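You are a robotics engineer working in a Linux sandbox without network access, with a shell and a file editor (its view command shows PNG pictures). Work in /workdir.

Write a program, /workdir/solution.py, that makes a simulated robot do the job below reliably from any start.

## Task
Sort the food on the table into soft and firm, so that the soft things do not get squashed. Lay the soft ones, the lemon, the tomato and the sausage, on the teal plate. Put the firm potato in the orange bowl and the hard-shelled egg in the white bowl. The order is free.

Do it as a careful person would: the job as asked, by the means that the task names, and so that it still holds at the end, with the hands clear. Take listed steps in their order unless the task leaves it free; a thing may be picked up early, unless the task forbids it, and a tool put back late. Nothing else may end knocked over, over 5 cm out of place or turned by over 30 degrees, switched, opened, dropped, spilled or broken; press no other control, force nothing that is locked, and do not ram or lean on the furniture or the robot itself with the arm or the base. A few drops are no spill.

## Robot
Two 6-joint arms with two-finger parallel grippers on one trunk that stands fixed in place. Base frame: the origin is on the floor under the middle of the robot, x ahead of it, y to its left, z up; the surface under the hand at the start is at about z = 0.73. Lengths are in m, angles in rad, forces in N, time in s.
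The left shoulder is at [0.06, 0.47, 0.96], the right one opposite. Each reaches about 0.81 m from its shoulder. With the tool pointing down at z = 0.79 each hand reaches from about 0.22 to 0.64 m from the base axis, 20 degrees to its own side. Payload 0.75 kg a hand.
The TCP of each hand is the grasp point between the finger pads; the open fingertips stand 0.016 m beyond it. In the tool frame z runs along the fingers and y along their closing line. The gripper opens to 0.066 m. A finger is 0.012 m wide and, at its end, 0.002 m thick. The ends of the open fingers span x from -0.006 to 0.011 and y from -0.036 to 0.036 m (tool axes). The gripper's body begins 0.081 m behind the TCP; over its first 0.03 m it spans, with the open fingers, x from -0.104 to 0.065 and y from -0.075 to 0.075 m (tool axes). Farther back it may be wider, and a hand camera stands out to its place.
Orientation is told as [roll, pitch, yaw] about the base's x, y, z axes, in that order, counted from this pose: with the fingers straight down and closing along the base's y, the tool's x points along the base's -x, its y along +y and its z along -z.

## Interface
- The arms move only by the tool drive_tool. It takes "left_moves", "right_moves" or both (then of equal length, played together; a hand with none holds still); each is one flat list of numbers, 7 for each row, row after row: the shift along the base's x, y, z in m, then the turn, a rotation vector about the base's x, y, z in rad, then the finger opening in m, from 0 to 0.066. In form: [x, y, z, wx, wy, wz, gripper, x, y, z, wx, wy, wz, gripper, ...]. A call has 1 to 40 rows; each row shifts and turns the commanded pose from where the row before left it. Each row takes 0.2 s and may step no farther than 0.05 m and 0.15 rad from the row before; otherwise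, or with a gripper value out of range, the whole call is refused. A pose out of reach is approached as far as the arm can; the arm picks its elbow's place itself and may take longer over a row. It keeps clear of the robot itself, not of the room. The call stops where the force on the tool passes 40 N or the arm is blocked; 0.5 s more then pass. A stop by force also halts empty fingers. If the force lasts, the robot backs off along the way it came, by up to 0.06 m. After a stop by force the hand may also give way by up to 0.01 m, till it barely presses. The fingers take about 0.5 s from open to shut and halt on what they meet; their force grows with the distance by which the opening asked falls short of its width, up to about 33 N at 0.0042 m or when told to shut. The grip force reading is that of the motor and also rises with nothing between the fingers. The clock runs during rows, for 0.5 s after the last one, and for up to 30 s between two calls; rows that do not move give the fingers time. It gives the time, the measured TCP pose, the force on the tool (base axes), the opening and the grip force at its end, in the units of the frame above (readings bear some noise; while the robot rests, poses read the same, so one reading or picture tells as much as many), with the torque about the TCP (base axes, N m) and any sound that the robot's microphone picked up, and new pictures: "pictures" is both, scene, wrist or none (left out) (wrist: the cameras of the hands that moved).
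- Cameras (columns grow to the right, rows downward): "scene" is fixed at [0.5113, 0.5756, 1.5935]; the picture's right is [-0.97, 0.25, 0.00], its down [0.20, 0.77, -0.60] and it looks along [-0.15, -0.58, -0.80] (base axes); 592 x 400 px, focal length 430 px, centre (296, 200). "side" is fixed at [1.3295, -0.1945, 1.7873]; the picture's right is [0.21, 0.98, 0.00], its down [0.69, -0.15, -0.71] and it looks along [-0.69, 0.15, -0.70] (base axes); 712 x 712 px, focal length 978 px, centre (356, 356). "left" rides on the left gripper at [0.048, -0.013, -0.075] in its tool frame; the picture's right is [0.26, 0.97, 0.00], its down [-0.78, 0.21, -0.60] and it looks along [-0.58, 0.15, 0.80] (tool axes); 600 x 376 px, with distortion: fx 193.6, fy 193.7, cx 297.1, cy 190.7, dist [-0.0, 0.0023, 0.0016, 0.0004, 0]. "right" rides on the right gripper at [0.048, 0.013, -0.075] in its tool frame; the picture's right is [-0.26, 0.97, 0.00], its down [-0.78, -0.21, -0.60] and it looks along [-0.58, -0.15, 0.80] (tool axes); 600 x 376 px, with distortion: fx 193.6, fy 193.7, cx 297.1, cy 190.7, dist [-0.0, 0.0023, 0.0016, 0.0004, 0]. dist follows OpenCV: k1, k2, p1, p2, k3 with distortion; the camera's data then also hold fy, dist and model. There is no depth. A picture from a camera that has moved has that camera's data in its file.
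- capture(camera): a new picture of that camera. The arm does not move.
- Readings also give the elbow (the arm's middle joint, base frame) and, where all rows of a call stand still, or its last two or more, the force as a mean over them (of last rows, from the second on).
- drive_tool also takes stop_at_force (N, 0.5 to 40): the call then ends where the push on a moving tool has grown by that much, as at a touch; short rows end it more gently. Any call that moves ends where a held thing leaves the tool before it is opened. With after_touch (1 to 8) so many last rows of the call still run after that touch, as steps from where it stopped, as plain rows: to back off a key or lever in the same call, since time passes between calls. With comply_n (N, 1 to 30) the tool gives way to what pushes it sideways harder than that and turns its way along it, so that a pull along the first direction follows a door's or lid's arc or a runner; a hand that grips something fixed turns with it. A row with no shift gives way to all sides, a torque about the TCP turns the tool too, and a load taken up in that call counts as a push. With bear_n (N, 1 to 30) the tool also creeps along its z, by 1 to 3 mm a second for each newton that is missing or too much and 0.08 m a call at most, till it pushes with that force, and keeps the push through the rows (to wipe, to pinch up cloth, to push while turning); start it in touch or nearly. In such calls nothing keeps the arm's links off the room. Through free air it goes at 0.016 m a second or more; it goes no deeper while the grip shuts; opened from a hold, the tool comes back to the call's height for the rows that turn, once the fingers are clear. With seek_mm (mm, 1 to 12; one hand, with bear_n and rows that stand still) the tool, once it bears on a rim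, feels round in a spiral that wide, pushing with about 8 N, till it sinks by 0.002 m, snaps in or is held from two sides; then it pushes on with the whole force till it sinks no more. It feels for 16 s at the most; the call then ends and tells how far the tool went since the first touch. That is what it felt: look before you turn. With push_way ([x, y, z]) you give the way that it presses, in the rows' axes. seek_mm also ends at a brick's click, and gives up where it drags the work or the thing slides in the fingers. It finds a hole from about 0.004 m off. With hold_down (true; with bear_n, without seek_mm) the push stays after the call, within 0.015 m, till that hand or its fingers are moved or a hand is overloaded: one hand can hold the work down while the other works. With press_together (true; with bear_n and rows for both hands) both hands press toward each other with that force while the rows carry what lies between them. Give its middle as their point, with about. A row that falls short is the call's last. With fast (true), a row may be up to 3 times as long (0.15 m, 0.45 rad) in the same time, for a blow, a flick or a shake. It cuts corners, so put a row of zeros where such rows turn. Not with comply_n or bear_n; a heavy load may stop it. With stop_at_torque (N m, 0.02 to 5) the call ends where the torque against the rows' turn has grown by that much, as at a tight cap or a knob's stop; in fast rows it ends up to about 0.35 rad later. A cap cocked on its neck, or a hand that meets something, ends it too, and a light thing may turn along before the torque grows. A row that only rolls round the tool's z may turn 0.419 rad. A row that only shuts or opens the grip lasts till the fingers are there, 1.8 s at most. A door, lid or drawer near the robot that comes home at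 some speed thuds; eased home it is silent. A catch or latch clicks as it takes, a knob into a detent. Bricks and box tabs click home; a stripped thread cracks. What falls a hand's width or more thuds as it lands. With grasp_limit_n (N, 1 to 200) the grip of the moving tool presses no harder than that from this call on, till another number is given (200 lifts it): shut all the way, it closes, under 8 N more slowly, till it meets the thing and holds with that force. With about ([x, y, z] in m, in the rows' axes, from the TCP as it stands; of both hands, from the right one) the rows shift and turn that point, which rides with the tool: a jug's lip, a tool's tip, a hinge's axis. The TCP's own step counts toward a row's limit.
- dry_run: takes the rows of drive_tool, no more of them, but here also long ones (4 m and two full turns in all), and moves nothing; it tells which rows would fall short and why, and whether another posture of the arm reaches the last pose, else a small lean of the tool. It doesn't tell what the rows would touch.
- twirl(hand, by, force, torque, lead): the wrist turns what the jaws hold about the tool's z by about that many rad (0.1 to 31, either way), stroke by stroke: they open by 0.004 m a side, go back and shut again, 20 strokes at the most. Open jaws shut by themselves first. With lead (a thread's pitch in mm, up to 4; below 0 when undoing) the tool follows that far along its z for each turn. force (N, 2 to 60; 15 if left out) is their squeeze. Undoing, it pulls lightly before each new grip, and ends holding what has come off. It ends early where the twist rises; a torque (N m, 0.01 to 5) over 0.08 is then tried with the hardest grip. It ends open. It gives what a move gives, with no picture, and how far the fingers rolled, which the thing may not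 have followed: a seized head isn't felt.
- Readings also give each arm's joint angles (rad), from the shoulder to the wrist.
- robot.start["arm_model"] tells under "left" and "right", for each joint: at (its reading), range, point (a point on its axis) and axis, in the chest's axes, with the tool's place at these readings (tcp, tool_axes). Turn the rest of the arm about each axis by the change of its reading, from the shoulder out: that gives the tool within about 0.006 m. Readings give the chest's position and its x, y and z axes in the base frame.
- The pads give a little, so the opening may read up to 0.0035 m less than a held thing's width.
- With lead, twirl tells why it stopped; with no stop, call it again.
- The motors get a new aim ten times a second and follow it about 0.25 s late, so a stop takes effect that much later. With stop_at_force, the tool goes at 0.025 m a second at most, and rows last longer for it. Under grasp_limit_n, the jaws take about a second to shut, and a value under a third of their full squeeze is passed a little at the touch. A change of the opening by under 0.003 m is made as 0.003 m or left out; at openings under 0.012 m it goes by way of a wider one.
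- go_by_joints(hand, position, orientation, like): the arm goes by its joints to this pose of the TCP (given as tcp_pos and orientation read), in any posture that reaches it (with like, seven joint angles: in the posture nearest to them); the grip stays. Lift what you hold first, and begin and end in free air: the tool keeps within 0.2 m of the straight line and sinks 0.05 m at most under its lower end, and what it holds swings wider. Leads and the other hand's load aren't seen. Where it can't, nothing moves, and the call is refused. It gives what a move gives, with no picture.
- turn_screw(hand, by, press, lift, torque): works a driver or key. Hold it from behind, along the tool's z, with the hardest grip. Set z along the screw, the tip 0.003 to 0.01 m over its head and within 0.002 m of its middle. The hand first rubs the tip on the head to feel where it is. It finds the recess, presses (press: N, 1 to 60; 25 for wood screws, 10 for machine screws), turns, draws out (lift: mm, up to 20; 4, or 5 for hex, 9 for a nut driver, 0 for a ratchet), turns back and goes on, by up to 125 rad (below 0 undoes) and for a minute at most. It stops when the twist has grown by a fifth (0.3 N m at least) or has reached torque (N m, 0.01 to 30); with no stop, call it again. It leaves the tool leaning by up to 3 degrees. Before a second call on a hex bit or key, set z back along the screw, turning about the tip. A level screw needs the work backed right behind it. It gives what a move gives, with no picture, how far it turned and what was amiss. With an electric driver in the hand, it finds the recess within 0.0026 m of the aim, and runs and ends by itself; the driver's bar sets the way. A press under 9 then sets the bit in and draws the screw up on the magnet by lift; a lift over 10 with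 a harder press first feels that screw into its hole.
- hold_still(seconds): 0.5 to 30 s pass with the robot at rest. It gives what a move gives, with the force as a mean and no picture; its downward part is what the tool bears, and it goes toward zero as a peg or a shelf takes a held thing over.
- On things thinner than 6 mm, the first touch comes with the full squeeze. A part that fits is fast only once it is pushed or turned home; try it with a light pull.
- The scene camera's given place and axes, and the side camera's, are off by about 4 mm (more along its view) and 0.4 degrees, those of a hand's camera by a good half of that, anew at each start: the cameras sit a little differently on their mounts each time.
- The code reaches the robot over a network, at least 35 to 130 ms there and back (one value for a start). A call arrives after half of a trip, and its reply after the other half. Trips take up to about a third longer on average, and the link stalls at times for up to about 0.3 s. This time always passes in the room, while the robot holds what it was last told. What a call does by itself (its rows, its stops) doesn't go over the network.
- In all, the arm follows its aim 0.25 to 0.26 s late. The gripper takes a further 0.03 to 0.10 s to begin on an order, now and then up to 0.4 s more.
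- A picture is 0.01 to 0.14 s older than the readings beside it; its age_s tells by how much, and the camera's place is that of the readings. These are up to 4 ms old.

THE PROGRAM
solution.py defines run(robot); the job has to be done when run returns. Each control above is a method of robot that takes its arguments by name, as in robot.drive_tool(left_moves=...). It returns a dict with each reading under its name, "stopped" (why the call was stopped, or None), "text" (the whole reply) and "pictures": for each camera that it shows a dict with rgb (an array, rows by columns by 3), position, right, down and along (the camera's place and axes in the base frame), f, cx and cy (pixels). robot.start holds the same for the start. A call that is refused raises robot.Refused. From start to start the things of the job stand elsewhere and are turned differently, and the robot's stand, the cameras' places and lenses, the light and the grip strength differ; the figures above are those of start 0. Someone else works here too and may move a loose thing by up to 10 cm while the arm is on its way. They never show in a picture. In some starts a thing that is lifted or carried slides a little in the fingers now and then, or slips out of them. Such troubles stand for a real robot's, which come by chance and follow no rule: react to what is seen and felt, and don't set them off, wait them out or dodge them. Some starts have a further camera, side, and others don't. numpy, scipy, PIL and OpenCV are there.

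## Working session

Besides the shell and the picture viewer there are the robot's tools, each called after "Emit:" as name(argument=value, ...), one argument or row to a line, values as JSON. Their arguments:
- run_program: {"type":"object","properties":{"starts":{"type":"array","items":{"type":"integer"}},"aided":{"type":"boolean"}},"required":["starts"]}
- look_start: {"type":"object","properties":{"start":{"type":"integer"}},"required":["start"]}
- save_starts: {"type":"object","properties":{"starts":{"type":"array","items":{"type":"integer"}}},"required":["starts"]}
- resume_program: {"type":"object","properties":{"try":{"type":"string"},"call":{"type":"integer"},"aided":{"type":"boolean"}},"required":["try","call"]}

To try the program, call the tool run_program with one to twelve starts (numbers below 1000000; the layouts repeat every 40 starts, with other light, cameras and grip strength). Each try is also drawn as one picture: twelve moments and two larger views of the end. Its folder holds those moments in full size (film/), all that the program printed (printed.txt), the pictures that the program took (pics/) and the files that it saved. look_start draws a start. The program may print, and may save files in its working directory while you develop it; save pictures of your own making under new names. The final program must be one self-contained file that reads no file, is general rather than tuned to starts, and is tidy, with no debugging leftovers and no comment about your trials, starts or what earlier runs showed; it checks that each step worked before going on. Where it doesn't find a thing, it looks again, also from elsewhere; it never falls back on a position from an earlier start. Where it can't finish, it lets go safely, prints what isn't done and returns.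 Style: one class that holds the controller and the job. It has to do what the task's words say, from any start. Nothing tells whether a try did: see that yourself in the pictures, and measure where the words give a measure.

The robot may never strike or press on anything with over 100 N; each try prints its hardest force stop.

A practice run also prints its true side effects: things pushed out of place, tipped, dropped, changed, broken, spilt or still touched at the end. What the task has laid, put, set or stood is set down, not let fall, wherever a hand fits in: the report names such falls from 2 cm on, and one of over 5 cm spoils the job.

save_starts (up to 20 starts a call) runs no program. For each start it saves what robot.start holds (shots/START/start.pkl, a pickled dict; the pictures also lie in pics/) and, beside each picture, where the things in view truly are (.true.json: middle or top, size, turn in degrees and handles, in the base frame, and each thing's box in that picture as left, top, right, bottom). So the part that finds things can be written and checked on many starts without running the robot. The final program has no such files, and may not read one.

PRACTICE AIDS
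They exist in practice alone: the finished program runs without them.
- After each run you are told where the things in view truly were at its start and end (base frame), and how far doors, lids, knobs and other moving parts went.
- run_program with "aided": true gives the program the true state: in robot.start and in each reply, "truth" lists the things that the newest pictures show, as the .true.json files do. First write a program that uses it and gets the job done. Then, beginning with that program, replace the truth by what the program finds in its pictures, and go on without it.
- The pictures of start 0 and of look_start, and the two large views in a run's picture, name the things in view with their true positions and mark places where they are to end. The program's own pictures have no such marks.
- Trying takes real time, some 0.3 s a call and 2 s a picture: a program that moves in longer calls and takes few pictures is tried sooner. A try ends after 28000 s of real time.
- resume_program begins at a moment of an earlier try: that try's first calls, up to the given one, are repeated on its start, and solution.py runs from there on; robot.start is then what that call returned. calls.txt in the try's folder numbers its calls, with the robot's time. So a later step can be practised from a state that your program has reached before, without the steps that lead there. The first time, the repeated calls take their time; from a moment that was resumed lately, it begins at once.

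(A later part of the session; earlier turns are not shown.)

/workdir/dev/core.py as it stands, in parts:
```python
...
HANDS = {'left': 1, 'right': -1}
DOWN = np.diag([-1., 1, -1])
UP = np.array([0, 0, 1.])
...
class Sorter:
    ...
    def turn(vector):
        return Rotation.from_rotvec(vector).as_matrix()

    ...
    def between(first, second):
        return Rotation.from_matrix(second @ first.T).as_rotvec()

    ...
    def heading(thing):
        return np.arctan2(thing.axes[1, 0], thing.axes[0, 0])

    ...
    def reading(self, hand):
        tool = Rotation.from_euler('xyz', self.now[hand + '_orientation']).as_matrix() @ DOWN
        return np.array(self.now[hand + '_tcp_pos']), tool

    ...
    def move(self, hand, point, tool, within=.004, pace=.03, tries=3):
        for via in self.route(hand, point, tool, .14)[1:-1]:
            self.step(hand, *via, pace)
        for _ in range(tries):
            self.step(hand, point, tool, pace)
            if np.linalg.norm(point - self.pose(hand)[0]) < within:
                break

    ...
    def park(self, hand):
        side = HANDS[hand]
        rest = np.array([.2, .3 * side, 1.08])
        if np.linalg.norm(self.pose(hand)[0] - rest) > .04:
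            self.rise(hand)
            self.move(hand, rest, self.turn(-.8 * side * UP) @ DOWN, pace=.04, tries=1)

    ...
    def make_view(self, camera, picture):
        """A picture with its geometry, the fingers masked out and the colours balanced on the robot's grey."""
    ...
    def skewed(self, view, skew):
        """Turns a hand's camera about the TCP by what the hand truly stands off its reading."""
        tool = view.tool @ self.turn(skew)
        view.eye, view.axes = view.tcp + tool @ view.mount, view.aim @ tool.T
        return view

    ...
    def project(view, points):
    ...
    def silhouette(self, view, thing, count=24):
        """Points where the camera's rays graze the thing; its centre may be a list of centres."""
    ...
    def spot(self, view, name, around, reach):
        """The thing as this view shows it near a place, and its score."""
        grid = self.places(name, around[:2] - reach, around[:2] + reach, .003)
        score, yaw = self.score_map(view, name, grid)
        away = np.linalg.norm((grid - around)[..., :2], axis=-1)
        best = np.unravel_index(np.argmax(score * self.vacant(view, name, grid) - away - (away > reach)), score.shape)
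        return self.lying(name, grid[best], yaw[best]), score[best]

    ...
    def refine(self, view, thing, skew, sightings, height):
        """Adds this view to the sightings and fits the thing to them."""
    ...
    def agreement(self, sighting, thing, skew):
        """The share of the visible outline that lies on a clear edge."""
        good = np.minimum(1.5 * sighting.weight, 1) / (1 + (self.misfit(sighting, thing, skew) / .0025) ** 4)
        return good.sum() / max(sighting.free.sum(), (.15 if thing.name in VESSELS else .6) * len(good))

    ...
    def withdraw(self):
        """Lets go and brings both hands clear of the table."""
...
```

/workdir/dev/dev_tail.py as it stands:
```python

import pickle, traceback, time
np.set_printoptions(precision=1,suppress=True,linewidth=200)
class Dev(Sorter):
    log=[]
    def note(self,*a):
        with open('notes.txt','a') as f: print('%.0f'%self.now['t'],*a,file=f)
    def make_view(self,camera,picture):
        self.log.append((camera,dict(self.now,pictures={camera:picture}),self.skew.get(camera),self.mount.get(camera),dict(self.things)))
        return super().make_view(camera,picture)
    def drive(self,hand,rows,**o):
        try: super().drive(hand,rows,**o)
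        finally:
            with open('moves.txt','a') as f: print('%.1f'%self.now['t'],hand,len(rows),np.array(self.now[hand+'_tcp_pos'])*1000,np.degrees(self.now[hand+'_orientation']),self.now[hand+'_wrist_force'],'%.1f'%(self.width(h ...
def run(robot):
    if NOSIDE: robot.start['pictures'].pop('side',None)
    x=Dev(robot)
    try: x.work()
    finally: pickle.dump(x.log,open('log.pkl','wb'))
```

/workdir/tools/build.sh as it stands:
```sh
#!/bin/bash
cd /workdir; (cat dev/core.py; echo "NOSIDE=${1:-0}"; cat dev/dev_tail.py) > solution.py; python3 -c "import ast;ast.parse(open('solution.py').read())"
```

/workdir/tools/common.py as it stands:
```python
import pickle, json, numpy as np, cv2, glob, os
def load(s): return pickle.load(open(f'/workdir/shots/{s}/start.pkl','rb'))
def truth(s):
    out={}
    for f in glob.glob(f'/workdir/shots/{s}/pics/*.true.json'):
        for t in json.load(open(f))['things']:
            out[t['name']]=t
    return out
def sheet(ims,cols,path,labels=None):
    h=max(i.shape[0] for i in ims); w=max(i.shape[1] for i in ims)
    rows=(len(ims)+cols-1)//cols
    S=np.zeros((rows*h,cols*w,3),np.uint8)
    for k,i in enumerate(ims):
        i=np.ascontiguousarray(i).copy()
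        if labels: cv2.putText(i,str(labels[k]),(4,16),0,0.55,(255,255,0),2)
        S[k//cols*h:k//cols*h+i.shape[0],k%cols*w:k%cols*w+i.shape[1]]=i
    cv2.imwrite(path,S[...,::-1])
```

View /workdir/runs/028_start26/film.png

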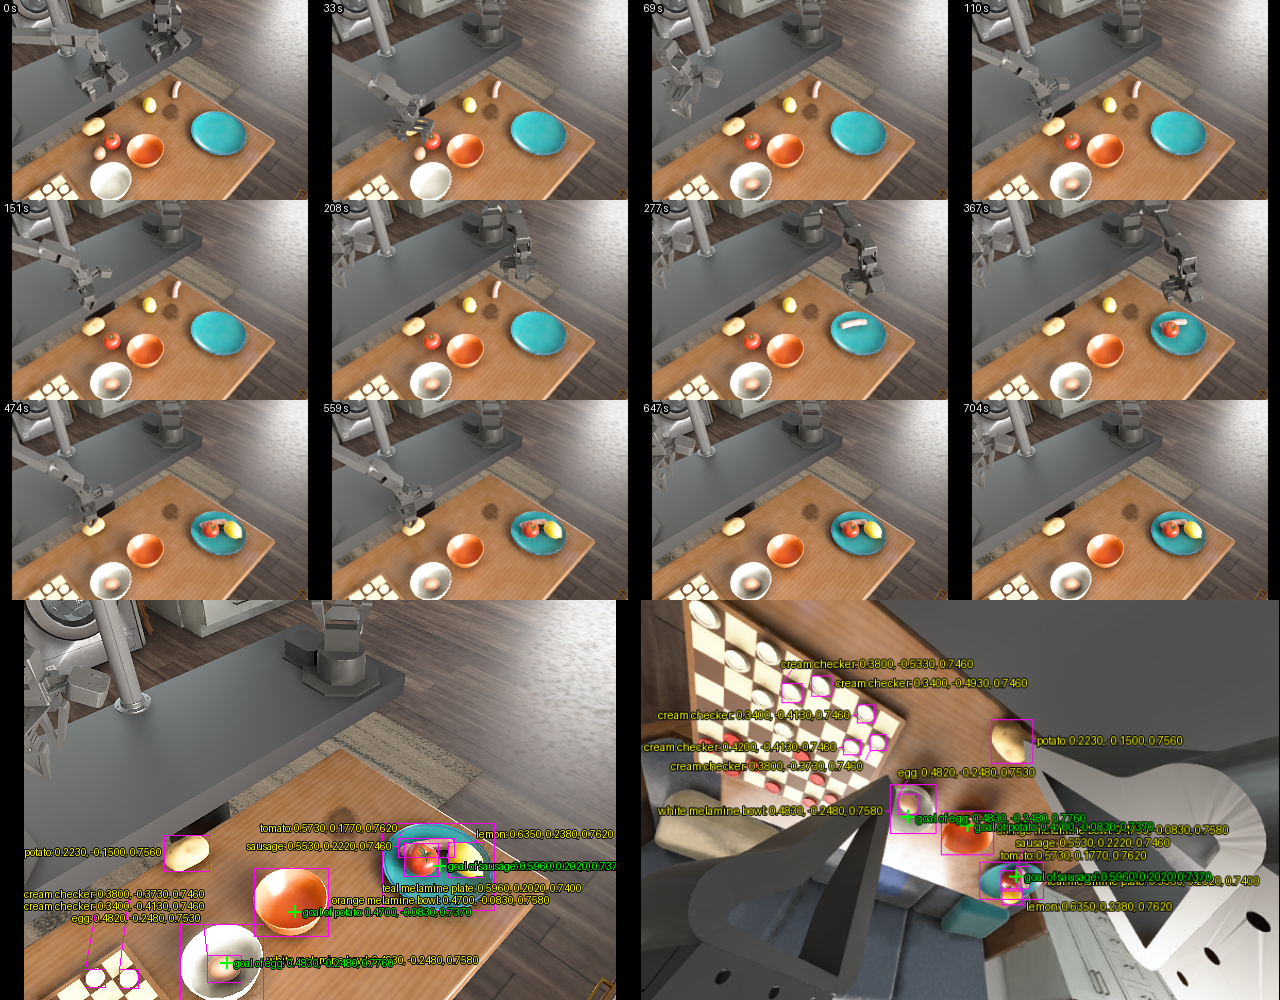

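View /workdir/runs/028_start28/film.png

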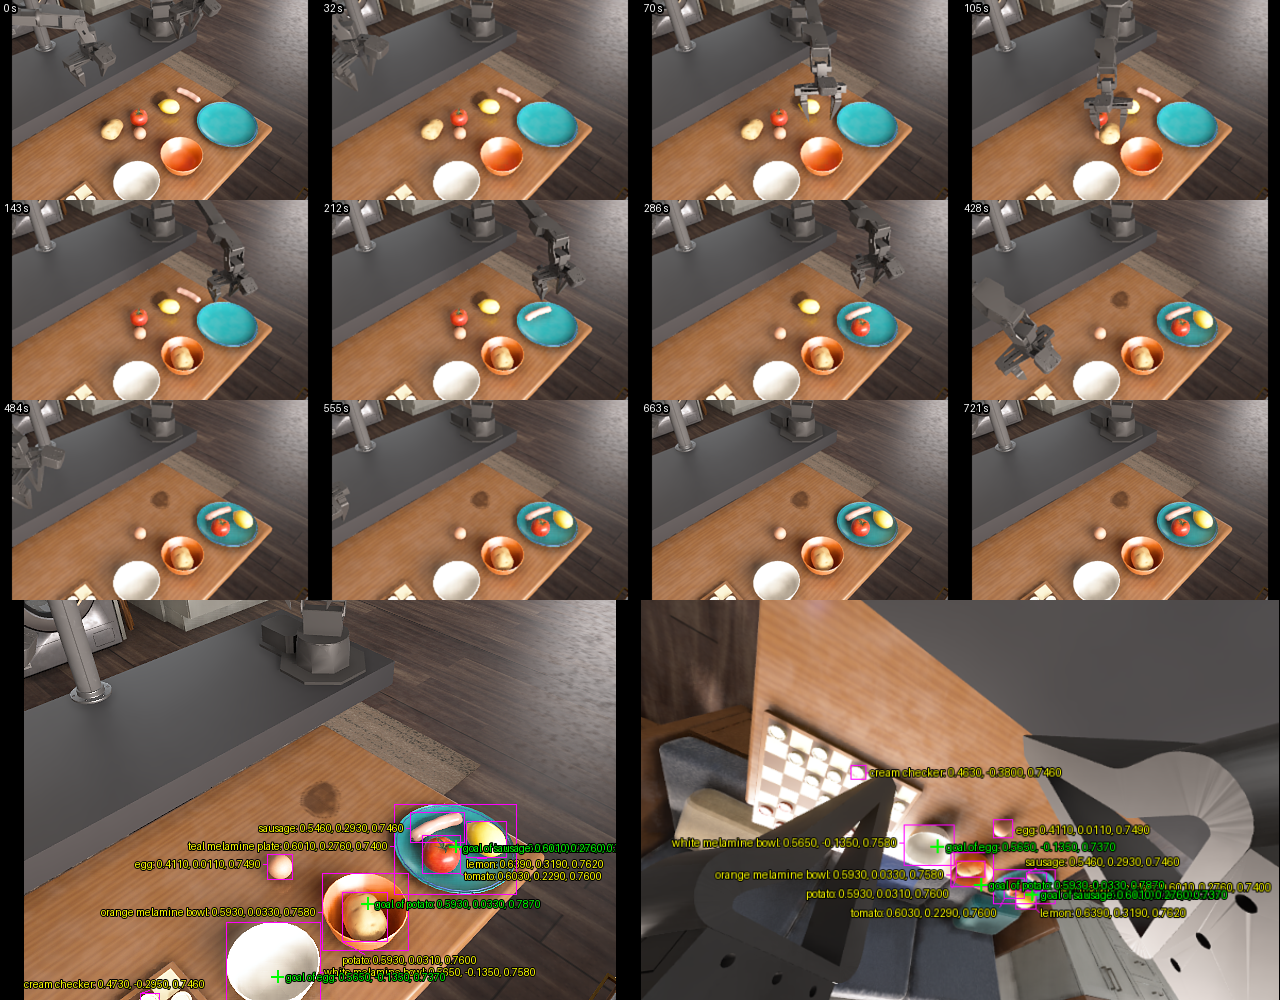

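```bash
cd /workdir; ls runs/028_start26 runs/028_start26/pics | head -30; sed -n 1,12p runs/028_start26/calls.txt | cut -c1-300; cat tools/show.py
```

```text
runs/028_start26:
calls.txt
film
film.png
pics
printed.txt
solution.py

runs/028_start26/pics:
000_left.json
000_left.png
000_right.json
000_right.png
000_scene.json
000_scene.png
000_side.json
000_side.png
006_scene.json
006_scene.png
007_side.json
007_side.png
008_right.json
008_right.png
013_right.json
013_right.png
016_right.json
016_right.png
018_right.json
018_right.png
021_right.json
1 2.4 s drive_tool
2 4.0 s drive_tool
3 5.6 s drive_tool
4 7.2 s drive_tool
5 7.3 s capture
6 7.5 s capture
7 12.6 s drive_tool
8 14.2 s drive_tool
9 15.8 s drive_tool
10 17.5 s drive_tool
11 18.3 s drive_tool
12 19.7 s drive_tool
import sys; sys.path.insert(0,'/workdir/tools')
from common import *
# show.py run t0-t1,t0-t1 cols [scale]
L=pickle.load(open(glob.glob(f'/workdir/runs/{sys.argv[1]}*/log.pkl')[0],'rb')); ims=[];lab=[]
spans=[[float(x) for x in s.split('-')] for s in sys.argv[2].split(',')]; k=float(sys.argv[4]) if len(sys.argv)>4 else .7
for c,r,*_ in L:
    if any(a<=r['t']<=b for a,b in spans) and c in r['pictures']:
        im=r['pictures'][c]['rgb']; kk=k*600/im.shape[1] if im.shape[0]<500 else k*376/im.shape[0]
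        ims.append(cv2.resize(im,None,fx=kk,fy=kk,interpolation=cv2.INTER_AREA)); lab.append('%s %.0f'%(c,r['t']))
sheet(ims,int(sys.argv[3]),'/workdir/view/a.png',lab)
```

```bash
cd /workdir; tools/build.sh 0; ls tools shots | head -120 | tr '\n' ' '; ls runs/028_start28/pics | head -40 | tr '\n' ' '; cat runs/028_start28/printed.txt | head -3; cat tools/common.py
```

```text
shots: 0 1 10 11 12 13 14 15 16 17 18 19 2 3 4 40 41 42 43 44 45 46 47 48 49 5 50 51 52 53 54 55 56 57 58 59 6 7 8 80 81 82 83 84 85 86 87 88 89 9 90 91 92 93 94 95 96 97 98 99  tools: brief.sh build.sh collect1.py collect_tail.py common.py dl.pkl ed.py final.sh fitfinger.py kin.py mkset.py motion_part.py potato.py px.pkl px2.pkl show.py testfind.py testfind2.py tfind.py tplan.py track.py vision_part.py zoom.py 000_left.json 000_left.png 000_right.json 000_right.png 000_scene.json 000_scene.png 000_side.json 000_side.png 006_scene.json 006_scene.png 007_side.json 007_side.png 008_right.json 008_right.png 013_right.json 013_right.png 017_right.json 017_right.png 019_right.json 019_right.png 023_right.json 023_right.png 028_scene.json 028_scene.png 029_side.json 029_side.png 034_right.json 034_right.png 037_right.json 037_right.png 039_right.json 039_right.png 043_right.json 043_right.png 048_scene.json 048_scene.png 049_side.json 049_side.png 050_left.json 050_left.png Starting anew with the egg: the egg is not where it was seen
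Starting anew with the egg: the egg is not where it was seen
Starting anew with the egg: stopped in row 3 (right hand): the force on the tool passed its limit at 40 N (the readings are from after the stop); the commanded pose is now the measured one
import pickle, json, numpy as np, cv2, glob, os
def load(s): return pickle.load(open(f'/workdir/shots/{s}/start.pkl','rb'))
def truth(s):
    out={}
    for f in glob.glob(f'/workdir/shots/{s}/pics/*.true.json'):
        for t in json.load(open(f))['things']:
            out[t['name']]=t
    return out
def sheet(ims,cols,path,labels=None):
    h=max(i.shape[0] for i in ims); w=max(i.shape[1] for i in ims)
    rows=(len(ims)+cols-1)//cols
    S=np.zeros((rows*h,cols*w,3),np.uint8)
    for k,i in enumerate(ims):
        i=np.ascontiguousarray(i).copy()
        if labels: cv2.putText(i,str(labels[k]),(4,16),0,0.55,(255,255,0),2)
        S[k//cols*h:k//cols*h+i.shape[0],k%cols*w:k%cols*w+i.shape[1]]=i
    cv2.imwrite(path,S[...,::-1])
```

Emit:
run_program(
  starts=[26,28,20],
)

```text
start 26: the program ran to its end; ended at 678 s after 515 calls; force stops 0; side effects: none; picture: runs/029_start26/film.png
truly, at the start (base frame, m): lemon middle [0.297, 0.095, 0.758]; teal melamine plate middle [0.596, 0.202, 0.74], turned 85.0 degrees; tomato middle [0.337, -0.14, 0.756]; sausage middle [0.297, 0.267, 0.742]; potato middle [0.223, -0.15, 0.756], turned 84.0 degrees; orange melamine bowl middle [0.47, -0.083, 0.758], turned 180.0 degrees; egg middle [0.346, -0.203, 0.749], turned -135.0 degrees; white melamine bowl middle [0.483, -0.248, 0.758], turned -96.0 degrees; cream checker middle [0.38, -0.373, 0.746], turned -168.0 degrees; cream checker middle [0.34, -0.413, 0.746], turned -118.0 degrees;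 cream checker middle [0.42, -0.413, 0.746], turned -171.0 degrees; cream checker middle [0.34, -0.493, 0.746], turned -119.0 degrees
truly, at the end (base frame, m): lemon middle [0.635, 0.229, 0.762]; teal melamine plate middle [0.596, 0.202, 0.74], turned 85.0 degrees; tomato middle [0.572, 0.166, 0.76]; sausage middle [0.553, 0.224, 0.746]; potato middle [0.223, -0.15, 0.756], turned 84.0 degrees; orange melamine bowl middle [0.47, -0.083, 0.758], turned 180.0 degrees; egg middle [0.483, -0.247, 0.753], turned 139.0 degrees; white melamine bowl middle [0.483, -0.248, 0.758], turned -96.0 degrees; cream checker middle [0.34, -0.413, 0.746], turned -118.0 degrees; cream checker middle [0.38, -0.373, 0.746], turned -168.0 degrees; cream checker middle [0.34, -0.493, 0.746], turned -119.0 degrees; cream checker middle [0.42, -0.413, 0.746], turned -171.0 degrees; cream checker middle [0.38, -0.533, 0.746], turned -177.0 degrees
Starting anew with the potato: the fingers did not get down round the potato
Starting anew with the potato: the fingers did not get down round the potato
Starting anew with the potato: the fingers did not get down round the potato
Starting anew with the potato: the fingers did not get down round the potato
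Starting anew with the potato: the fingers did not get down round the potato
Starting anew with the potato: the fingers did not get down round the potato
Starting anew with the potato: the fingers did not get down round the potato
Not done: the potato is not known to lie in the orange bowl.

start 28: the program ran to its end; ended at 739 s after 513 calls; force stops 1, the hardest at 40 N; side effects: none; picture: runs/029_start28/film.png
truly, at the start (base frame, m): lemon middle [0.399, 0.178, 0.758]; teal melamine plate middle [0.601, 0.276, 0.74], turned -84.0 degrees; tomato middle [0.357, 0.055, 0.756]; sausage middle [0.393, 0.298, 0.742]; potato middle [0.331, -0.049, 0.756], turned -64.0 degrees; orange melamine bowl middle [0.593, 0.03, 0.758], turned -180.0 degrees; egg middle [0.411, 0.011, 0.749], turned -111.0 degrees; white melamine bowl middle [0.565, -0.135, 0.758], turned 77.0 degrees; cream checker middle [0.503, -0.26, 0.746], turned -168.0 degrees; cream checker middle [0.463, -0.3, 0.746], turned -118.0 degrees; cream checker middle [0.543, -0.3, 0.746], turned -171.0 degrees; cream checker middle [0.463, -0.38, 0.746], turned -119.0 degrees
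truly, at the end (base frame, m): lemon middle [0.639, 0.32, 0.762]; teal melamine plate middle [0.601, 0.276, 0.74], turned -84.0 degrees; tomato middle [0.605, 0.228, 0.76]; sausage middle [0.546, 0.292, 0.746]; potato middle [0.59, 0.032, 0.76], turned -30.0 degrees; orange melamine bowl middle [0.594, 0.033, 0.758], turned 180.0 degrees; egg middle [0.411, 0.011, 0.749], turned -111.0 degrees; white melamine bowl middle [0.565, -0.135, 0.758], turned 77.0 degrees; cream checker middle [0.468, -0.297, 0.746], turned -118.0 degrees; cream checker middle [0.467, -0.379, 0.746], turned -118.0 degrees
Starting anew with the egg: the egg is not where it was seen
Starting anew with the egg: the egg is not where it was seen
Starting anew with the egg: the right hand does not reach [ 0.7 -0.3  0.8]
Withdrawing the right hand: the right hand does not reach [ 0.7 -0.3  0.9]
Withdrawing the right hand: the right hand does not reach [ 0.7 -0.3  0.8]
Withdrawing the right hand: the right hand does not reach [ 0.7 -0.3  0.8]
Starting anew with the egg: stopped in row 3 (right hand): the force on the tool passed its limit at 40 N (the readings are from after the stop); the commanded pose is now the measured one
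Starting anew with the egg: the egg is out of the reach of the left hand
Starting anew with the egg: the fingers did not get down round the egg
Starting anew with the egg: the egg is not where it was seen
Not done: the egg is not known to lie in the white bowl.

start 20: the program ran to its end; ended at 363 s after 266 calls; force stops 0; side effects: none; picture: runs/029_start20/film.png
truly, at the start (base frame, m): lemon middle [0.322, 0.173, 0.758]; teal melamine plate middle [0.617, 0.325, 0.74], turned 81.0 degrees; tomato middle [0.452, 0.066, 0.756]; sausage middle [0.415, 0.384, 0.742]; potato middle [0.3, 0.011, 0.756], turned -140.0 degrees; orange melamine bowl middle [0.606, 0.079, 0.758], turned 175.0 degrees; egg middle [0.457, -0.109, 0.749], turned 120.0 degrees; white melamine bowl middle [0.617, -0.085, 0.758], turned -9.0 degrees; cream checker middle [0.505, -0.21, 0.746], turned -168.0 degrees; cream checker middle [0.465, -0.25, 0.746], turned -118.0 degrees; cream checker middle [0.545, -0.25, 0.746], turned -171.0 degrees; cream checker middle [0.465, -0.33, 0.746], turned -119.0 degrees; cream checker middle [0.505, -0.37, 0.746], turned -177.0 degrees; cream checker middle [0.465, -0.41, 0.746], turned -100.0 degrees
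truly, at the end (base frame, m): lemon middle [0.647, 0.37, 0.762]; teal melamine plate middle [0.617, 0.325, 0.74], turned 81.0 degrees; tomato middle [0.618, 0.279, 0.76]; sausage middle [0.563, 0.334, 0.746]; potato middle [0.616, 0.073, 0.762], turned 118.0 degrees; orange melamine bowl middle [0.606, 0.077, 0.758], turned 175.0 degrees; egg middle [0.631, -0.083, 0.753], turned 117.0 degrees; white melamine bowl middle [0.617, -0.089, 0.758], turned -7.0 degrees; cream checker middle [0.465, -0.33, 0.746], turned -119.0 degrees; cream checker middle [0.465, -0.25, 0.746], turned -118.0 degrees; cream checker middle [0.465, -0.41, 0.746], turned -100.0 degrees
```

```bash
cd /workdir; echo == 26; grep -n -E "potato" runs/029_start26/notes.txt | sed -n 1,22p | cut -c1-170; awk '$1>100 && $1<122' runs/029_start26/moves.txt | cut -c1-330; echo == 28; grep -E "egg" runs/029_start28/notes.txt | cut -c1-150 | head -90
```

```text
== 26
6:7 survey potato [ 220.  -150.2  757. ] score 0.69
17:29   sees potato score 0.70 agree 0.91 moved [14.2  9.6  0.1]
39:71 survey potato [ 222.2 -152.4  757. ] score 0.68
48:91   sees potato score 0.72 agree 0.85 moved [ 0.3 -0.1  0.2]
50:91 take potato right tilt 0 room 28.7 back 8.0
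51:94   sight potato score 0.71 agree 0.89 skew [-0.   0.4 -0. ] size 1.016 [ -1.6  -0.7 132.8]
52:96   sight potato score 0.67 agree 0.85 skew [ 1.1 -0.1 -0. ] size 1.022 [-13.3  -4.7  85.1]
53:100   sight potato score 0.67 agree 0.85 skew [ 1.  -0.5 -0. ] size 1.025 [-13.8  -1.1  65. ]
54:104   sight potato score 0.59 agree 0.83 skew [ 1.  -0.6 -0. ] size 1.027 [-12.9  -0.9  64.9]
55:106 down potato [-2.6 -0.6 57.1] [-3.6, -5.5, 4.2]
56:106 SETBACK potato the fingers did not get down round the potato
62:113 survey potato [ 222.2 -152.3  757. ] score 0.69
71:132   sees potato score 0.75 agree 0.86 moved [-0.5  0.5  0.1]
73:132 take potato right tilt 0 room 29.0 back 8.0
74:136   sight potato score 0.71 agree 0.89 skew [-0.   0.4 -0. ] size 1.016 [ -1.6  -1.3 129.2]
75:138   sight potato score 0.67 agree 0.86 skew [ 1.5  0.7 -0. ] size 1.021 [-8.7 -3.7 88.1]
76:142   sight potato score 0.67 agree 0.85 skew [ 1.7  0.3 -0. ] size 1.024 [-10.5  -3.1  73.2]
77:146   sight potato score 0.62 agree 0.85 skew [ 1.8  0.2 -0. ] size 1.025 [-11.4  -2.9  72.1]
78:150   sight potato score 0.66 agree 0.86 skew [ 1.9  0.2 -0. ] size 1.026 [-12.3  -3.1  71.4]
79:154   sight potato score 0.67 agree 0.84 skew [ 1.9  0.2 -0. ] size 1.026 [-12.8  -2.8  70.8]
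80:158   sight potato score 0.65 agree 0.85 skew [ 1.9  0.2 -0. ] size 1.026 [-13.3  -3.   70.4]
81:162   sight potato score 0.68 agree 0.84 skew [ 1.9  0.1 -0. ] size 1.027 [-10.4  -2.1  64. ]
100.4 right 1 [ 220.7 -164.5  822.5] [ 4.4 -1.  68.3] [-4.5, -8.7, 4.0] 65.7 0.0 J 0.11 0.78  []
101.5 right 4 [ 221.  -164.2  822.4] [ 4.4 -1.  68.2] [-5.0, -6.3, 4.1] 66.1 0.1 J 0.11 0.78  ["right hand out of reach, approached as far as the arm can: row 2 (row 2: the arm would meet the robot's body; short by 0.01 m and 0.0 rad)"]
102.5 right 4 [ 221.1 -164.   822.4] [ 4.4 -1.  68.2] [-4.4, -6.6, 4.2] 66.1 0.0 J 0.11 0.78  ["right hand out of reach, approached as far as the arm can: row 2 (row 2: the arm would meet the robot's body; short by 0.01 m and 0.0 rad)"]
103.5 right 4 [ 221.2 -163.8  822.4] [ 4.4 -1.1 68.2] [-3.2, -7.0, 4.2] 66.1 0.1 J 0.11 0.78  ["right hand out of reach, approached as far as the arm can: row 2 (row 2: the arm would meet the robot's body; short by 0.01 m and 0.0 rad)"]
104.3 right 1 [ 221.3 -163.7  822.4] [ 4.4 -1.1 68.2] [-3.8, -6.1, 4.1] 66.1 0.0 J 0.11 0.78  []
105.3 right 11 [ 221.4 -163.7  822.6] [ 4.4 -1.1 68.2] [-3.8, -5.6, 4.7] 66.1 0.1 J 0.11 0.78  ["right hand out of reach, approached as far as the arm can: row 1 (row 1: the arm would meet the robot's body; short by 0.009 m and 0.017 rad)"]
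106.4 right 11 [ 221.5 -163.6  822.6] [ 4.4 -1.1 68.2] [-3.6, -5.5, 4.2] 66.1 0.0 J 0.11 0.78  ["right hand out of reach, approached as far as the arm can: row 2 (row 2: the arm would meet the robot's body; short by 0.005 m and 0.0 rad)"]
108.4 right 7 [ 225.6 -156.4  867.6] [ 4.3 -2.3 67.8] [0.3, -1.4, -9.9] 66.1 0.0 J 0.10 0.90  []
109.4 right 2 [ 223.8 -159.8  874.5] [ 4.1 -2.  68.2] [8.1, 12.3, -5.9] 66.1 0.0 J 0.09 0.93  []
111.0 right 5 [ 213.  -228.2  978.3] [ 4.4 -1.1 57.1] [5.4, 8.8, -2.0] 66.1 0.1 J 0.08 1.26  []
112.7 right 5 [ 199.6 -296.3 1085.7] [ 4.8 -0.8 45.7] [0.1, 1.7, -6.9] 66.1 0.1 J 0.08 1.66  []
118.3 right 6 [ 292.2 -227.4 1032.7] [ 4.7 -2.2 44.3] [-9.3, -7.1, -5.1] 66.1 0.1 J 0.08 1.43  []
120.0 right 5 [ 379.7 -158.7  975.8] [ 5.  -3.6 43.5] [-10.9, -8.6, -1.5] 66.1 0.1 J 0.09 1.32  []
121.6 right 5 [465.2 -95.2 920.6] [ 4.7 -4.5 41.9] [-19.0, -14.9, -3.3] 66.1 0.1 J 0.08 1.39  []
== 28
7 survey egg [416.    5.2 751. ] score 0.41
29   sees egg score 0.24 agree 0.60 moved [-17.3  39.3   0. ]
29 SETBACK egg the egg is not where it was seen
34 survey egg [416.    5.2 751. ] score 0.40
55   sees egg score 0.28 agree 0.60 moved [-22.  38.   0.]
55 SETBACK egg the egg is not where it was seen
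60 survey egg [ 466.6 -261.4  751. ] score 0.13
132 survey egg [ 472.  -261.5  751. ] score 0.14
202 survey egg [ 469.1 -262.3  751. ] score 0.14
275 survey egg [ 466.3 -262.4  751. ] score 0.14
348 survey egg [ 469.3 -264.2  751. ] score 0.13
355 seek egg left [480. 360. 751.] score 0.19
360 seek egg left [ 424. -248.  751.] score 0.23
364 seek egg left [348. 204. 751.] score 0.13
369 seek egg left [676. 356. 751.] score 0.21
378 seek egg right [ 804. -512.  751.] score 0.18
382 seek egg right [ 792. -400.  751.] score 0.15
386 seek egg right [ 448. -252.  751.] score 0.16
391 seek egg right [524.  24. 751.] score 0.18
412   sees egg score 0.33 agree 0.64 moved [71.5 -8.1 -0.2]
414   sees egg score 0.38 agree 0.61 moved [ 2.3  5.2 -0. ]
417   sees egg score 0.42 agree 0.72 moved [117.9 -35.8   0.2]
421   sees egg score 0.39 agree 0.65 moved [-3.2 -1.8 -0.2]
421 take egg right tilt 16 room 41.4 back 6.0
423   sight egg score 0.35 agree 0.67 skew [ 0.1 -0.5  0. ] size 0.991 [ -2.5   2.8 127.6]
426   sight egg score 0.29 agree 0.51 skew [-0.2 -2.6 -0. ] size 0.936 [-5.3 -7.5 84.9]
431   sight egg score 0.30 agree 0.73 skew [ 0.8 -2.2  0. ] size 0.929 [-2.  -2.5 49.5]
434   sight egg score 0.30 agree 0.50 skew [ 0.7 -2.3  0. ] size 0.896 [-2.4 -1.8 35.2]
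434 SETBACK egg the right hand does not reach [ 0.7 -0.3  0.8]
436 survey egg [ 468. -400.  751.] score 0.08
443 seek egg left [484. 360. 751.] score 0.24
448 seek egg left [720. 308. 751.] score 0.20
452 seek egg left [ 600. -320.  751.] score 0.18
457 seek egg left [676. 356. 751.] score 0.22
468 seek egg right [ 816. -500.  751.] score 0.23
473 seek egg right [ 432. -244.  751.] score 0.11
477 seek egg right [ 448. -240.  751.] score 0.15
482 seek egg right [544.  -96.  772.1] score 0.16
502   sees egg score 0.39 agree 0.64 moved [ -7.7 -22.7  -0.2]
507   sees egg score 0.38 agree 0.73 moved [-4.3  4.1  0.1]
507 take egg right tilt 0 room 100.0 back 6.0
510   sight egg score 0.37 agree 0.69 skew [-0.  -0.2  0. ] size 0.977 [  0.2  -0.5 131.7]
513   sight egg score 0.40 agree 0.69 skew [ 1.5 -0.4  0. ] size 0.962 [-1.5 -5.  81.9]
516   sight egg score 0.36 agree 0.66 skew [ 0.9 -0.8 -0. ] size 0.944 [-0.8  0.2 55. ]
521   sight egg score 0.46 agree 0.64 skew [ 0.5 -0.7 -0. ] size 0.931 [ 0.  -1.6 36.3]
524 SETBACK egg stopped in row 3 (right hand): the force on the tool passed its limit at 40 N (the readings are from after the stop); the commanded po
534 survey egg [ 467.  -260.5  751. ] score 0.12
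542 seek egg left [484. 360. 751.] score 0.23
547 seek egg left [536. -40. 751.] score 0.23
551 seek egg left [352. 188. 751.] score 0.09
555 seek egg left [676. 356. 751.] score 0.23
564 seek egg right [ 812. -512.  751.] score 0.35
569 seek egg right [ 796. -396.  751.] score 0.25
573 seek egg right [ 452. -248.  751.] score 0.17
578 seek egg right [ 544.  -108.   761.9] score 0.18
581 SETBACK egg the egg is out of the reach of the left hand
581 survey egg [ 466.5 -261.7  751. ] score 0.14
589 seek egg left [484. 360. 751.] score 0.25
594 seek egg left [536. -40. 751.] score 0.20
598 seek egg left [ 604. -356.  751.] score 0.11
602 seek egg left [676. 360. 751.] score 0.22
611 seek egg right [ 456. -264.  751.] score 0.13
616 seek egg right [ 796. -404.  751.] score 0.18
620 seek egg right [ 508. -508.  751.] score 0.12
625 seek egg right [524.  24. 751.] score 0.18
644   sees egg score 0.48 agree 0.70 moved [-9.5  0.4 -0.2]
647   sees egg score 0.40 agree 0.83 moved [ 0.8 -2.1  0.1]
647 take egg right tilt 0 room 52.4 back 6.0
650   sight egg score 0.37 agree 0.72 skew [ 0.1 -0.2 -0. ] size 0.979 [  0.9   0.8 129.8]
653   sight egg score 0.40 agree 0.68 skew [-0. -1. -0.] size 0.958 [-2.7  4.4 84.2]
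657   sight egg score 0.40 agree 0.68 skew [-0.4 -1.  -0. ] size 0.942 [ 0.6  0.6 55.2]
660   sight egg score 0.41 agree 0.66 skew [-0.2 -0.7 -0. ] size 0.933 [-1.   1.  34.8]
663 down egg [ 4.7 -1.  10. ] [-22.0, -10.8, 30.6]
663 SETBACK egg the fingers did not get down round the egg
673 survey egg [ 467.8 -260.5  751. ] score 0.15
681 seek egg left [484. 360. 751.] score 0.24
685 seek egg left [536. -40. 751.] score 0.19
689 seek egg left [352. 192. 751.] score 0.09
694 seek egg left [676. 356. 751.] score 0.21
702 seek egg right [ 456. -264.  751.] score 0.14
708 seek egg right [572. -76. 801.] score 0.09
712 seek egg right [ 452. -248.  751.] score 0.17
716 seek egg right [524.  28. 751.] score 0.23
734   sees egg score 0.38 agree 0.52 moved [ 86.3 -47.3   0.2]
734 SETBACK egg the egg is not where it was seen
739 survey egg [722.8 223.6 751. ] score 0.10
```

```bash
cd /workdir; python3 tools/show.py 029_start28 7-7.6,27-30,54-56,420-424,643-648 3 .75; sed -n 1,30p runs/029_start28/notes.txt | cut -c1-140
```

```text
7 survey plate [604. 270. 749.] score 0.74
7 survey orange bowl [593.9  25.9 786. ] score 0.57
7 survey white bowl [ 565.8 -138.2  786. ] score 0.86
7 survey tomato [364.   47.5 758. ] score 0.55
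7 survey lemon [397.7 171.4 758.5] score 0.45
7 survey potato [336.  -54.8 757. ] score 0.54
7 survey sausage [393.7 293.7 742. ] score 0.61
7 survey egg [416.    5.2 751. ] score 0.41
19   sees white bowl score 0.83 agree 0.99 moved [-1.1 -3.4  0.1]
19   sees orange bowl score 0.38 agree 0.50 moved [  4.8 -35.8   0.1]
22   sight white bowl score 0.81 agree 1.00 skew [ 0.8 -1.7 -0. ] size 1.000 [ -1.6   0.4 162. ]
25   sight white bowl score 0.82 agree 0.96 skew [ 0.6 -2.2 -0. ] size 1.000 [-2.2  0.7 95.5]
25 visit white bowl [ 565.3 -140.1  785.9] skew [-0.6 -2.2 -0.1]
29   sees egg score 0.24 agree 0.60 moved [-17.3  39.3   0. ]
29 SETBACK egg the egg is not where it was seen
34 survey plate [604. 270. 749.] score 0.74
34 survey orange bowl [593.9  25.9 786. ] score 0.57
34 survey white bowl [ 565.8 -138.2  786. ] score 0.86
34 survey tomato [364.   47.5 758. ] score 0.55
34 survey lemon [397.7 171.4 758.5] score 0.45
34 survey potato [336.  -54.8 757. ] score 0.53
34 survey sausage [396.  293.8 742. ] score 0.62
34 survey egg [416.    5.2 751. ] score 0.40
44   sees white bowl score 0.85 agree 1.00 moved [ 1.3 -0.   0.1]
44   sees orange bowl score 0.36 agree 0.50 moved [  8.7 -38.6   0.2]
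48   sight white bowl score 0.85 agree 1.00 skew [ 0.1 -0.3 -0. ] size 1.000 [ -4.8   3.3 160.5]
50   sight white bowl score 0.83 agree 0.97 skew [-0.2  0.2 -0. ] size 1.000 [-0.5  1.4 92.9]
50 visit white bowl [ 564.7 -139.6  785.9] skew [-0.4 -2.  -0.1]
55   sees egg score 0.28 agree 0.60 moved [-22.  38.   0.]
55 SETBACK egg the egg is not where it was seen
```

View /workdir/view/a.png

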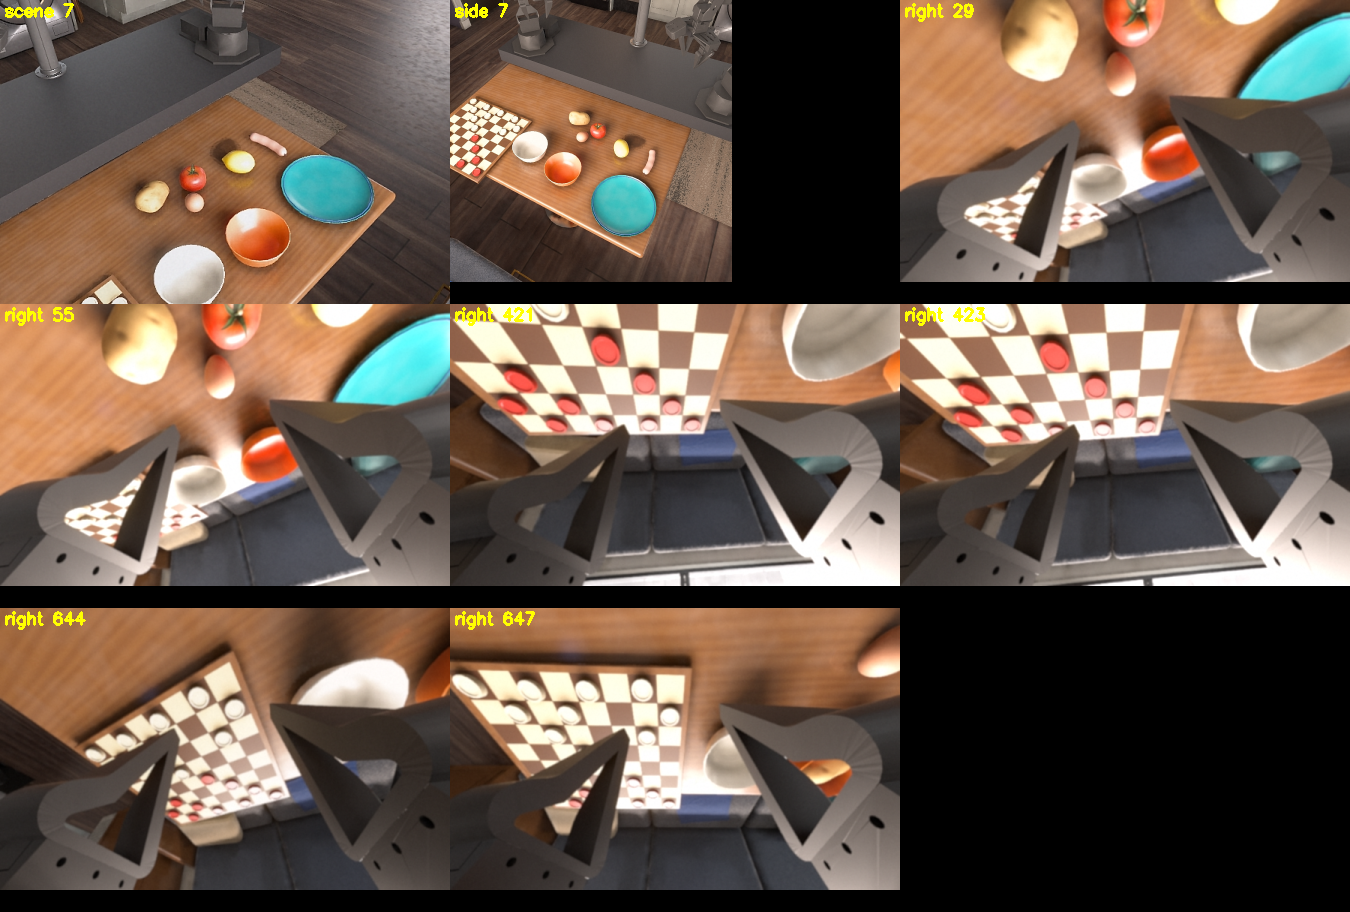

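```bash
cd /workdir; cat tools/tfind.py | head -60; cat > tools/rep.py <<'E'
import sys; sys.path[:0]=['/workdir/tools','/workdir/dev']
from common import *
import importlib, core
from core import *
np.set_printoptions(precision=2,suppress=True,linewidth=200)
class Rob:
    def __init__(s,start): s.start=start
class S(Sorter):
    quiet=True
    def note(s,*a):
        if not s.quiet: print(*a)
_start=None
def sorter():
    global _start
    if _start is None: _start=S(Rob(load(0)))
    return _start
def getlog(run): return pickle.load(open(glob.glob(f'/workdir/runs/{run}*/log.pkl')[0],'rb'))
def view_of(entry):
    cam,now,skew,mount,things=entry
    s=sorter(); s.now=now; s.things=dict(things); s.unsure=set()
    if cam in HANDS: s.skew[cam]=skew; s.mount[cam]=mount
    return s,s.make_view(cam,now['pictures'][cam])
def at(L,t,cam=None): return min([e for e in L if cam in (None,e[0])],key=lambda e:abs(e[1]['t']-t))
E
cat > /tmp/a.py <<'E'
import sys; sys.path.insert(0,'/workdir/tools')
from rep import *
L=getlog('029_start28'); ims=[]
for t in (29,55):
    s,v=view_of(at(L,t)); s.quiet=False
    like=s.tables['egg'][v.code]
    e=s.things['egg']
    seen,sc=s.spot(v,'egg',e.centre,.13); near,sn=s.spot(v,'egg',e.centre,.02)
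    print(seen.centre,sc,near.centre,sn,np.degrees(s.heading(near)))
    sg=[]; th,sk=s.refine(v,near,np.zeros(3),sg,near.centre[2]); print('agree',s.agreement(sg[0],th,sk),th.centre,th.size); s.skewed(v,np.zeros(3))
    bal=np.stack([v.code>>12,(v.code>>6)&63,v.code&63],-1).astype(np.uint8)*4
    im=bal.copy()
    for th_,c in ((seen,(0,0,255)),(near,(0,255,0))):
        cv2.polylines(im,[s.project(v,s.silhouette(v,th_)).round().astype(np.int32)],True,c,1)
    p=s.project(v,near.centre).astype(int); print([tuple(bal[p[1]+d,p[0]]) for d in range(-24,25,8)], 'table',bal[p[1],p[0]-60],bal[p[1],p[0]+60])
    ims+=[cv2.resize(x[:200,150:450],None,fx=2,fy=2) for x in (im,np.repeat((like*255).astype(np.uint8)[...,None],3,2))]
sheet(ims,2,'/workdir/view/a.png')
E
python3 /tmp/a.py | sed 's/np.uint8//g'
```

```text
import sys,time; sys.path.insert(0,'/workdir/tools')
from mkset import *
from multiprocessing import Pool
cv2.setNumThreads(1)
np.set_printoptions(precision=2,suppress=True,linewidth=200)
X=Sorter(Record(start=None))
def one(a):
    s,cams=a; d=load(s); T=true_things(X,truth(s)); X.things={}; vs=[X.make_view(c,d['pictures'][c]) for c in cams]; out=[]
    for n in KINDS:
        t0=time.time(); t,sc=X.search(vs,n); tot,grid=X.debug; dist=np.linalg.norm((grid-T[n].centre)[...,:2],axis=-1)
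        j=np.unravel_index((tot*(dist>.06)).argmax(),tot.shape)
        out.append((s,cams,n,(tot*(dist<.03)).max(),tot[j],np.linalg.norm((t.centre-T[n].centre)[:2]),grid[j],time.time()-t0,abs(X.wrap(X.heading(t)-X.heading(T[n]),0,np.pi))))
        X.things[n]=t if out[-1][5]<.03 else T[n]
        if n not in VESSELS:
            for v in vs: X.cover(v,X.silhouette(v,X.things[n]))
    return out
if __name__=='__main__':
    S=list(range(20))+list(range(40,60))+list(range(80,100)); ims=[];lab=[]
    for cams in [c.split('+') for c in sys.argv[1:]]:
        out=sum(Pool(2).map(one,[(s,cams) for s in S]),[]); print(cams)
        for n in KINDS:
            o=[x for x in out if x[2]==n]; a=np.array([x[3] for x in o]); b=np.array([x[4] for x in o]); e=np.array([x[5] for x in o])
            print(' ',n.ljust(12),'true',np.percentile(a,[0,5,50]),'false',np.percentile(b,[50,95,100]),'wrong',(b>a).sum(),'err',np.percentile(e,[50,95,100])*1000,'yaw %.0f'%np.degrees(np.percentile([x[8] for x in o],95)),'t',round(np.mean([x[7] for x in o]),2))
            for x in sorted(o,key=lambda x:x[3]-x[4])[:5]:
                if x[3]-x[4]>.1: break
                p=load(x[0])['pictures'][cams[0]]; v=X.make_view(cams[0],p); c=true_things(X,truth(x[0]))[n].centre
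                ims.append(np.hstack([cv2.resize(cv2.getRectSubPix(p['rgb'],(80,80),tuple(X.project(v,q).tolist())),(120,120)) for q in(c,x[6])])); lab.append(f'{x[0]}{cams[0][:2]}{len(cams)} {n[:4]} {x[3]:.2f} {x[4]:.2f}')
    if ims: sheet(ims,6,'/workdir/view/a.png',lab)
[0.4  0.04 0.75] 0.24268886 [0.42 0.   0.75] 0.13340722 150.0
agree 0.9312642008177154 [0.41 0.   0.75] 1.0110571096220249
[((152), (72), (44)), ((164), (84), (56)), ((176), (108), (76)), ((208), (144), (112)), ((252), (196), (160)), ((252), (248), (236)), ((176), (132), (104))] table [188 140 104] [168 124  96]
[0.39 0.04 0.75] 0.27976966 [0.41 0.02 0.75] 0.14448158 89.99999999999999
agree 0.6838215679844176 [0.41 0.01 0.75] 1.0059248189315366
[((144), (88), (64)), ((132), (84), (64)), ((192), (88), (60)), ((208), (112), (80)), ((228), (144), (112)), ((252), (196), (156)), ((252), (248), (224))] table [200 144 108] [208 152 116]
```

View /workdir/view/a.png

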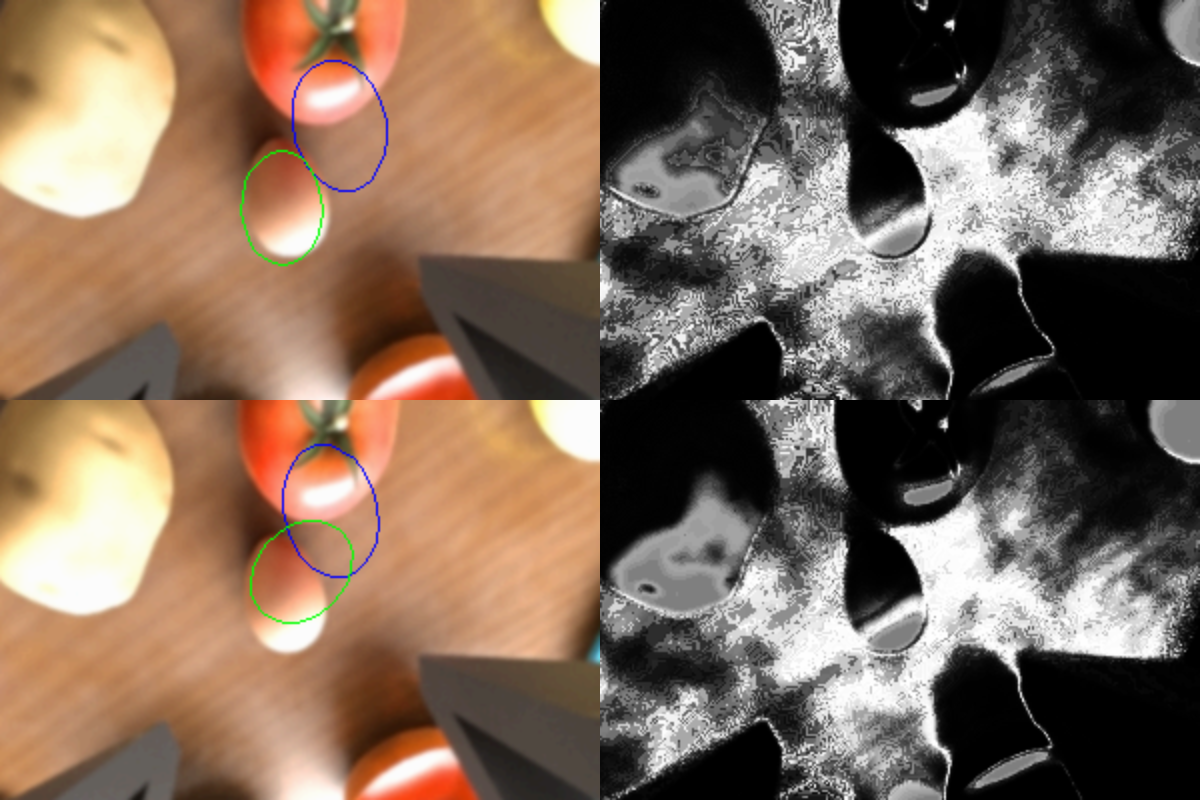

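```bash
cd /workdir; (cat dev/core.py | grep -v '^\s*self\.note('; cat <<'E'

def run(robot):
    s=Sorter(robot); s.withdraw(); f=open('probe.txt','w')
    for hand,y in (('right',-.15),('left',.1)):
        s.move(hand,np.array([.36,y,.95]),DOWN,tries=1)
        p,t=s.reading(hand)
        for z in ((.765,.745) if hand=='right' else (.765,)):
          for lean in (0,.15,.3):
            for yaw in np.radians([-60,-30,0,30,60,90,120,150,180]):
                yaw=yaw*-HANDS[hand]
                tool=s.turn([0,lean,0])@s.turn(yaw*UP)@DOWN
                half=s.turn(yaw/2*UP)@DOWN
                rows=[[0,0,0,*s.between(t,half),.066],[*(np.array([.33,y,z])-p),*s.between(half,tool),.066]]+[[-.005,0,0,0,0,0,.066]]*36
                r=robot.dry_run(**{hand+'_moves':[float(x) for row in rows for x in row]})
                print(hand,z,lean,round(np.degrees(yaw)),r['text'].replace('\n',' ')[:420],file=f)
        s.park(hand)
E
) > solution.py
python3 - <<'E'
import sys; sys.path.insert(0,'/workdir/tools')
from common import *
for n in ('potato','egg','tomato','lemon','sausage'):
    print(n,sorted(round(truth(s)[n]['middle'][0],3) for s in range(20))[:6])
E
ls runs | tr '\n' ' '; ls runs/*/log.pkl | wc -l; nproc; free -g | head -2
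```

```text
002_start0 005_start0 006_start0 006_start1 007_start1 007_start2 008_start1 009_start1 010_start0 010_start3 010_start44 010_start45 010_start46 010_start87 010_start88 010_start89 011_start1 012_start1 013_start2 014_start7 015_start7 016_start7 017_start0 017_start1 018_start0 019_start0 020_start0 021_start2 021_start3 021_start4 021_start5 021_start6 021_start7 022_start3 023_start12 023_start13 023_start17 023_start5 023_start8 023_start9 024_start10 024_start11 024_start14 024_start15 024_start16 024_start18 024_start19 024_start52 025_start16 026_start16 027_start43 027_start45 027_start46 027_start47 027_start57 027_start59 027_start88 027_start93 028_start20 028_start21 028_start22 028_start23 028_start24 028_start25 028_start26 028_start27 028_start28 028_start29 029_start20 029_start26 029_start28 53
2
               total        used        free      shared  buff/cache   available
Mem:               3           0           3           0           0           3Traceback (most recent call last):
  File "<stdin>", line 4, in <module>
  File "<stdin>", line 4, in <genexpr>
KeyError: 'middle'
```

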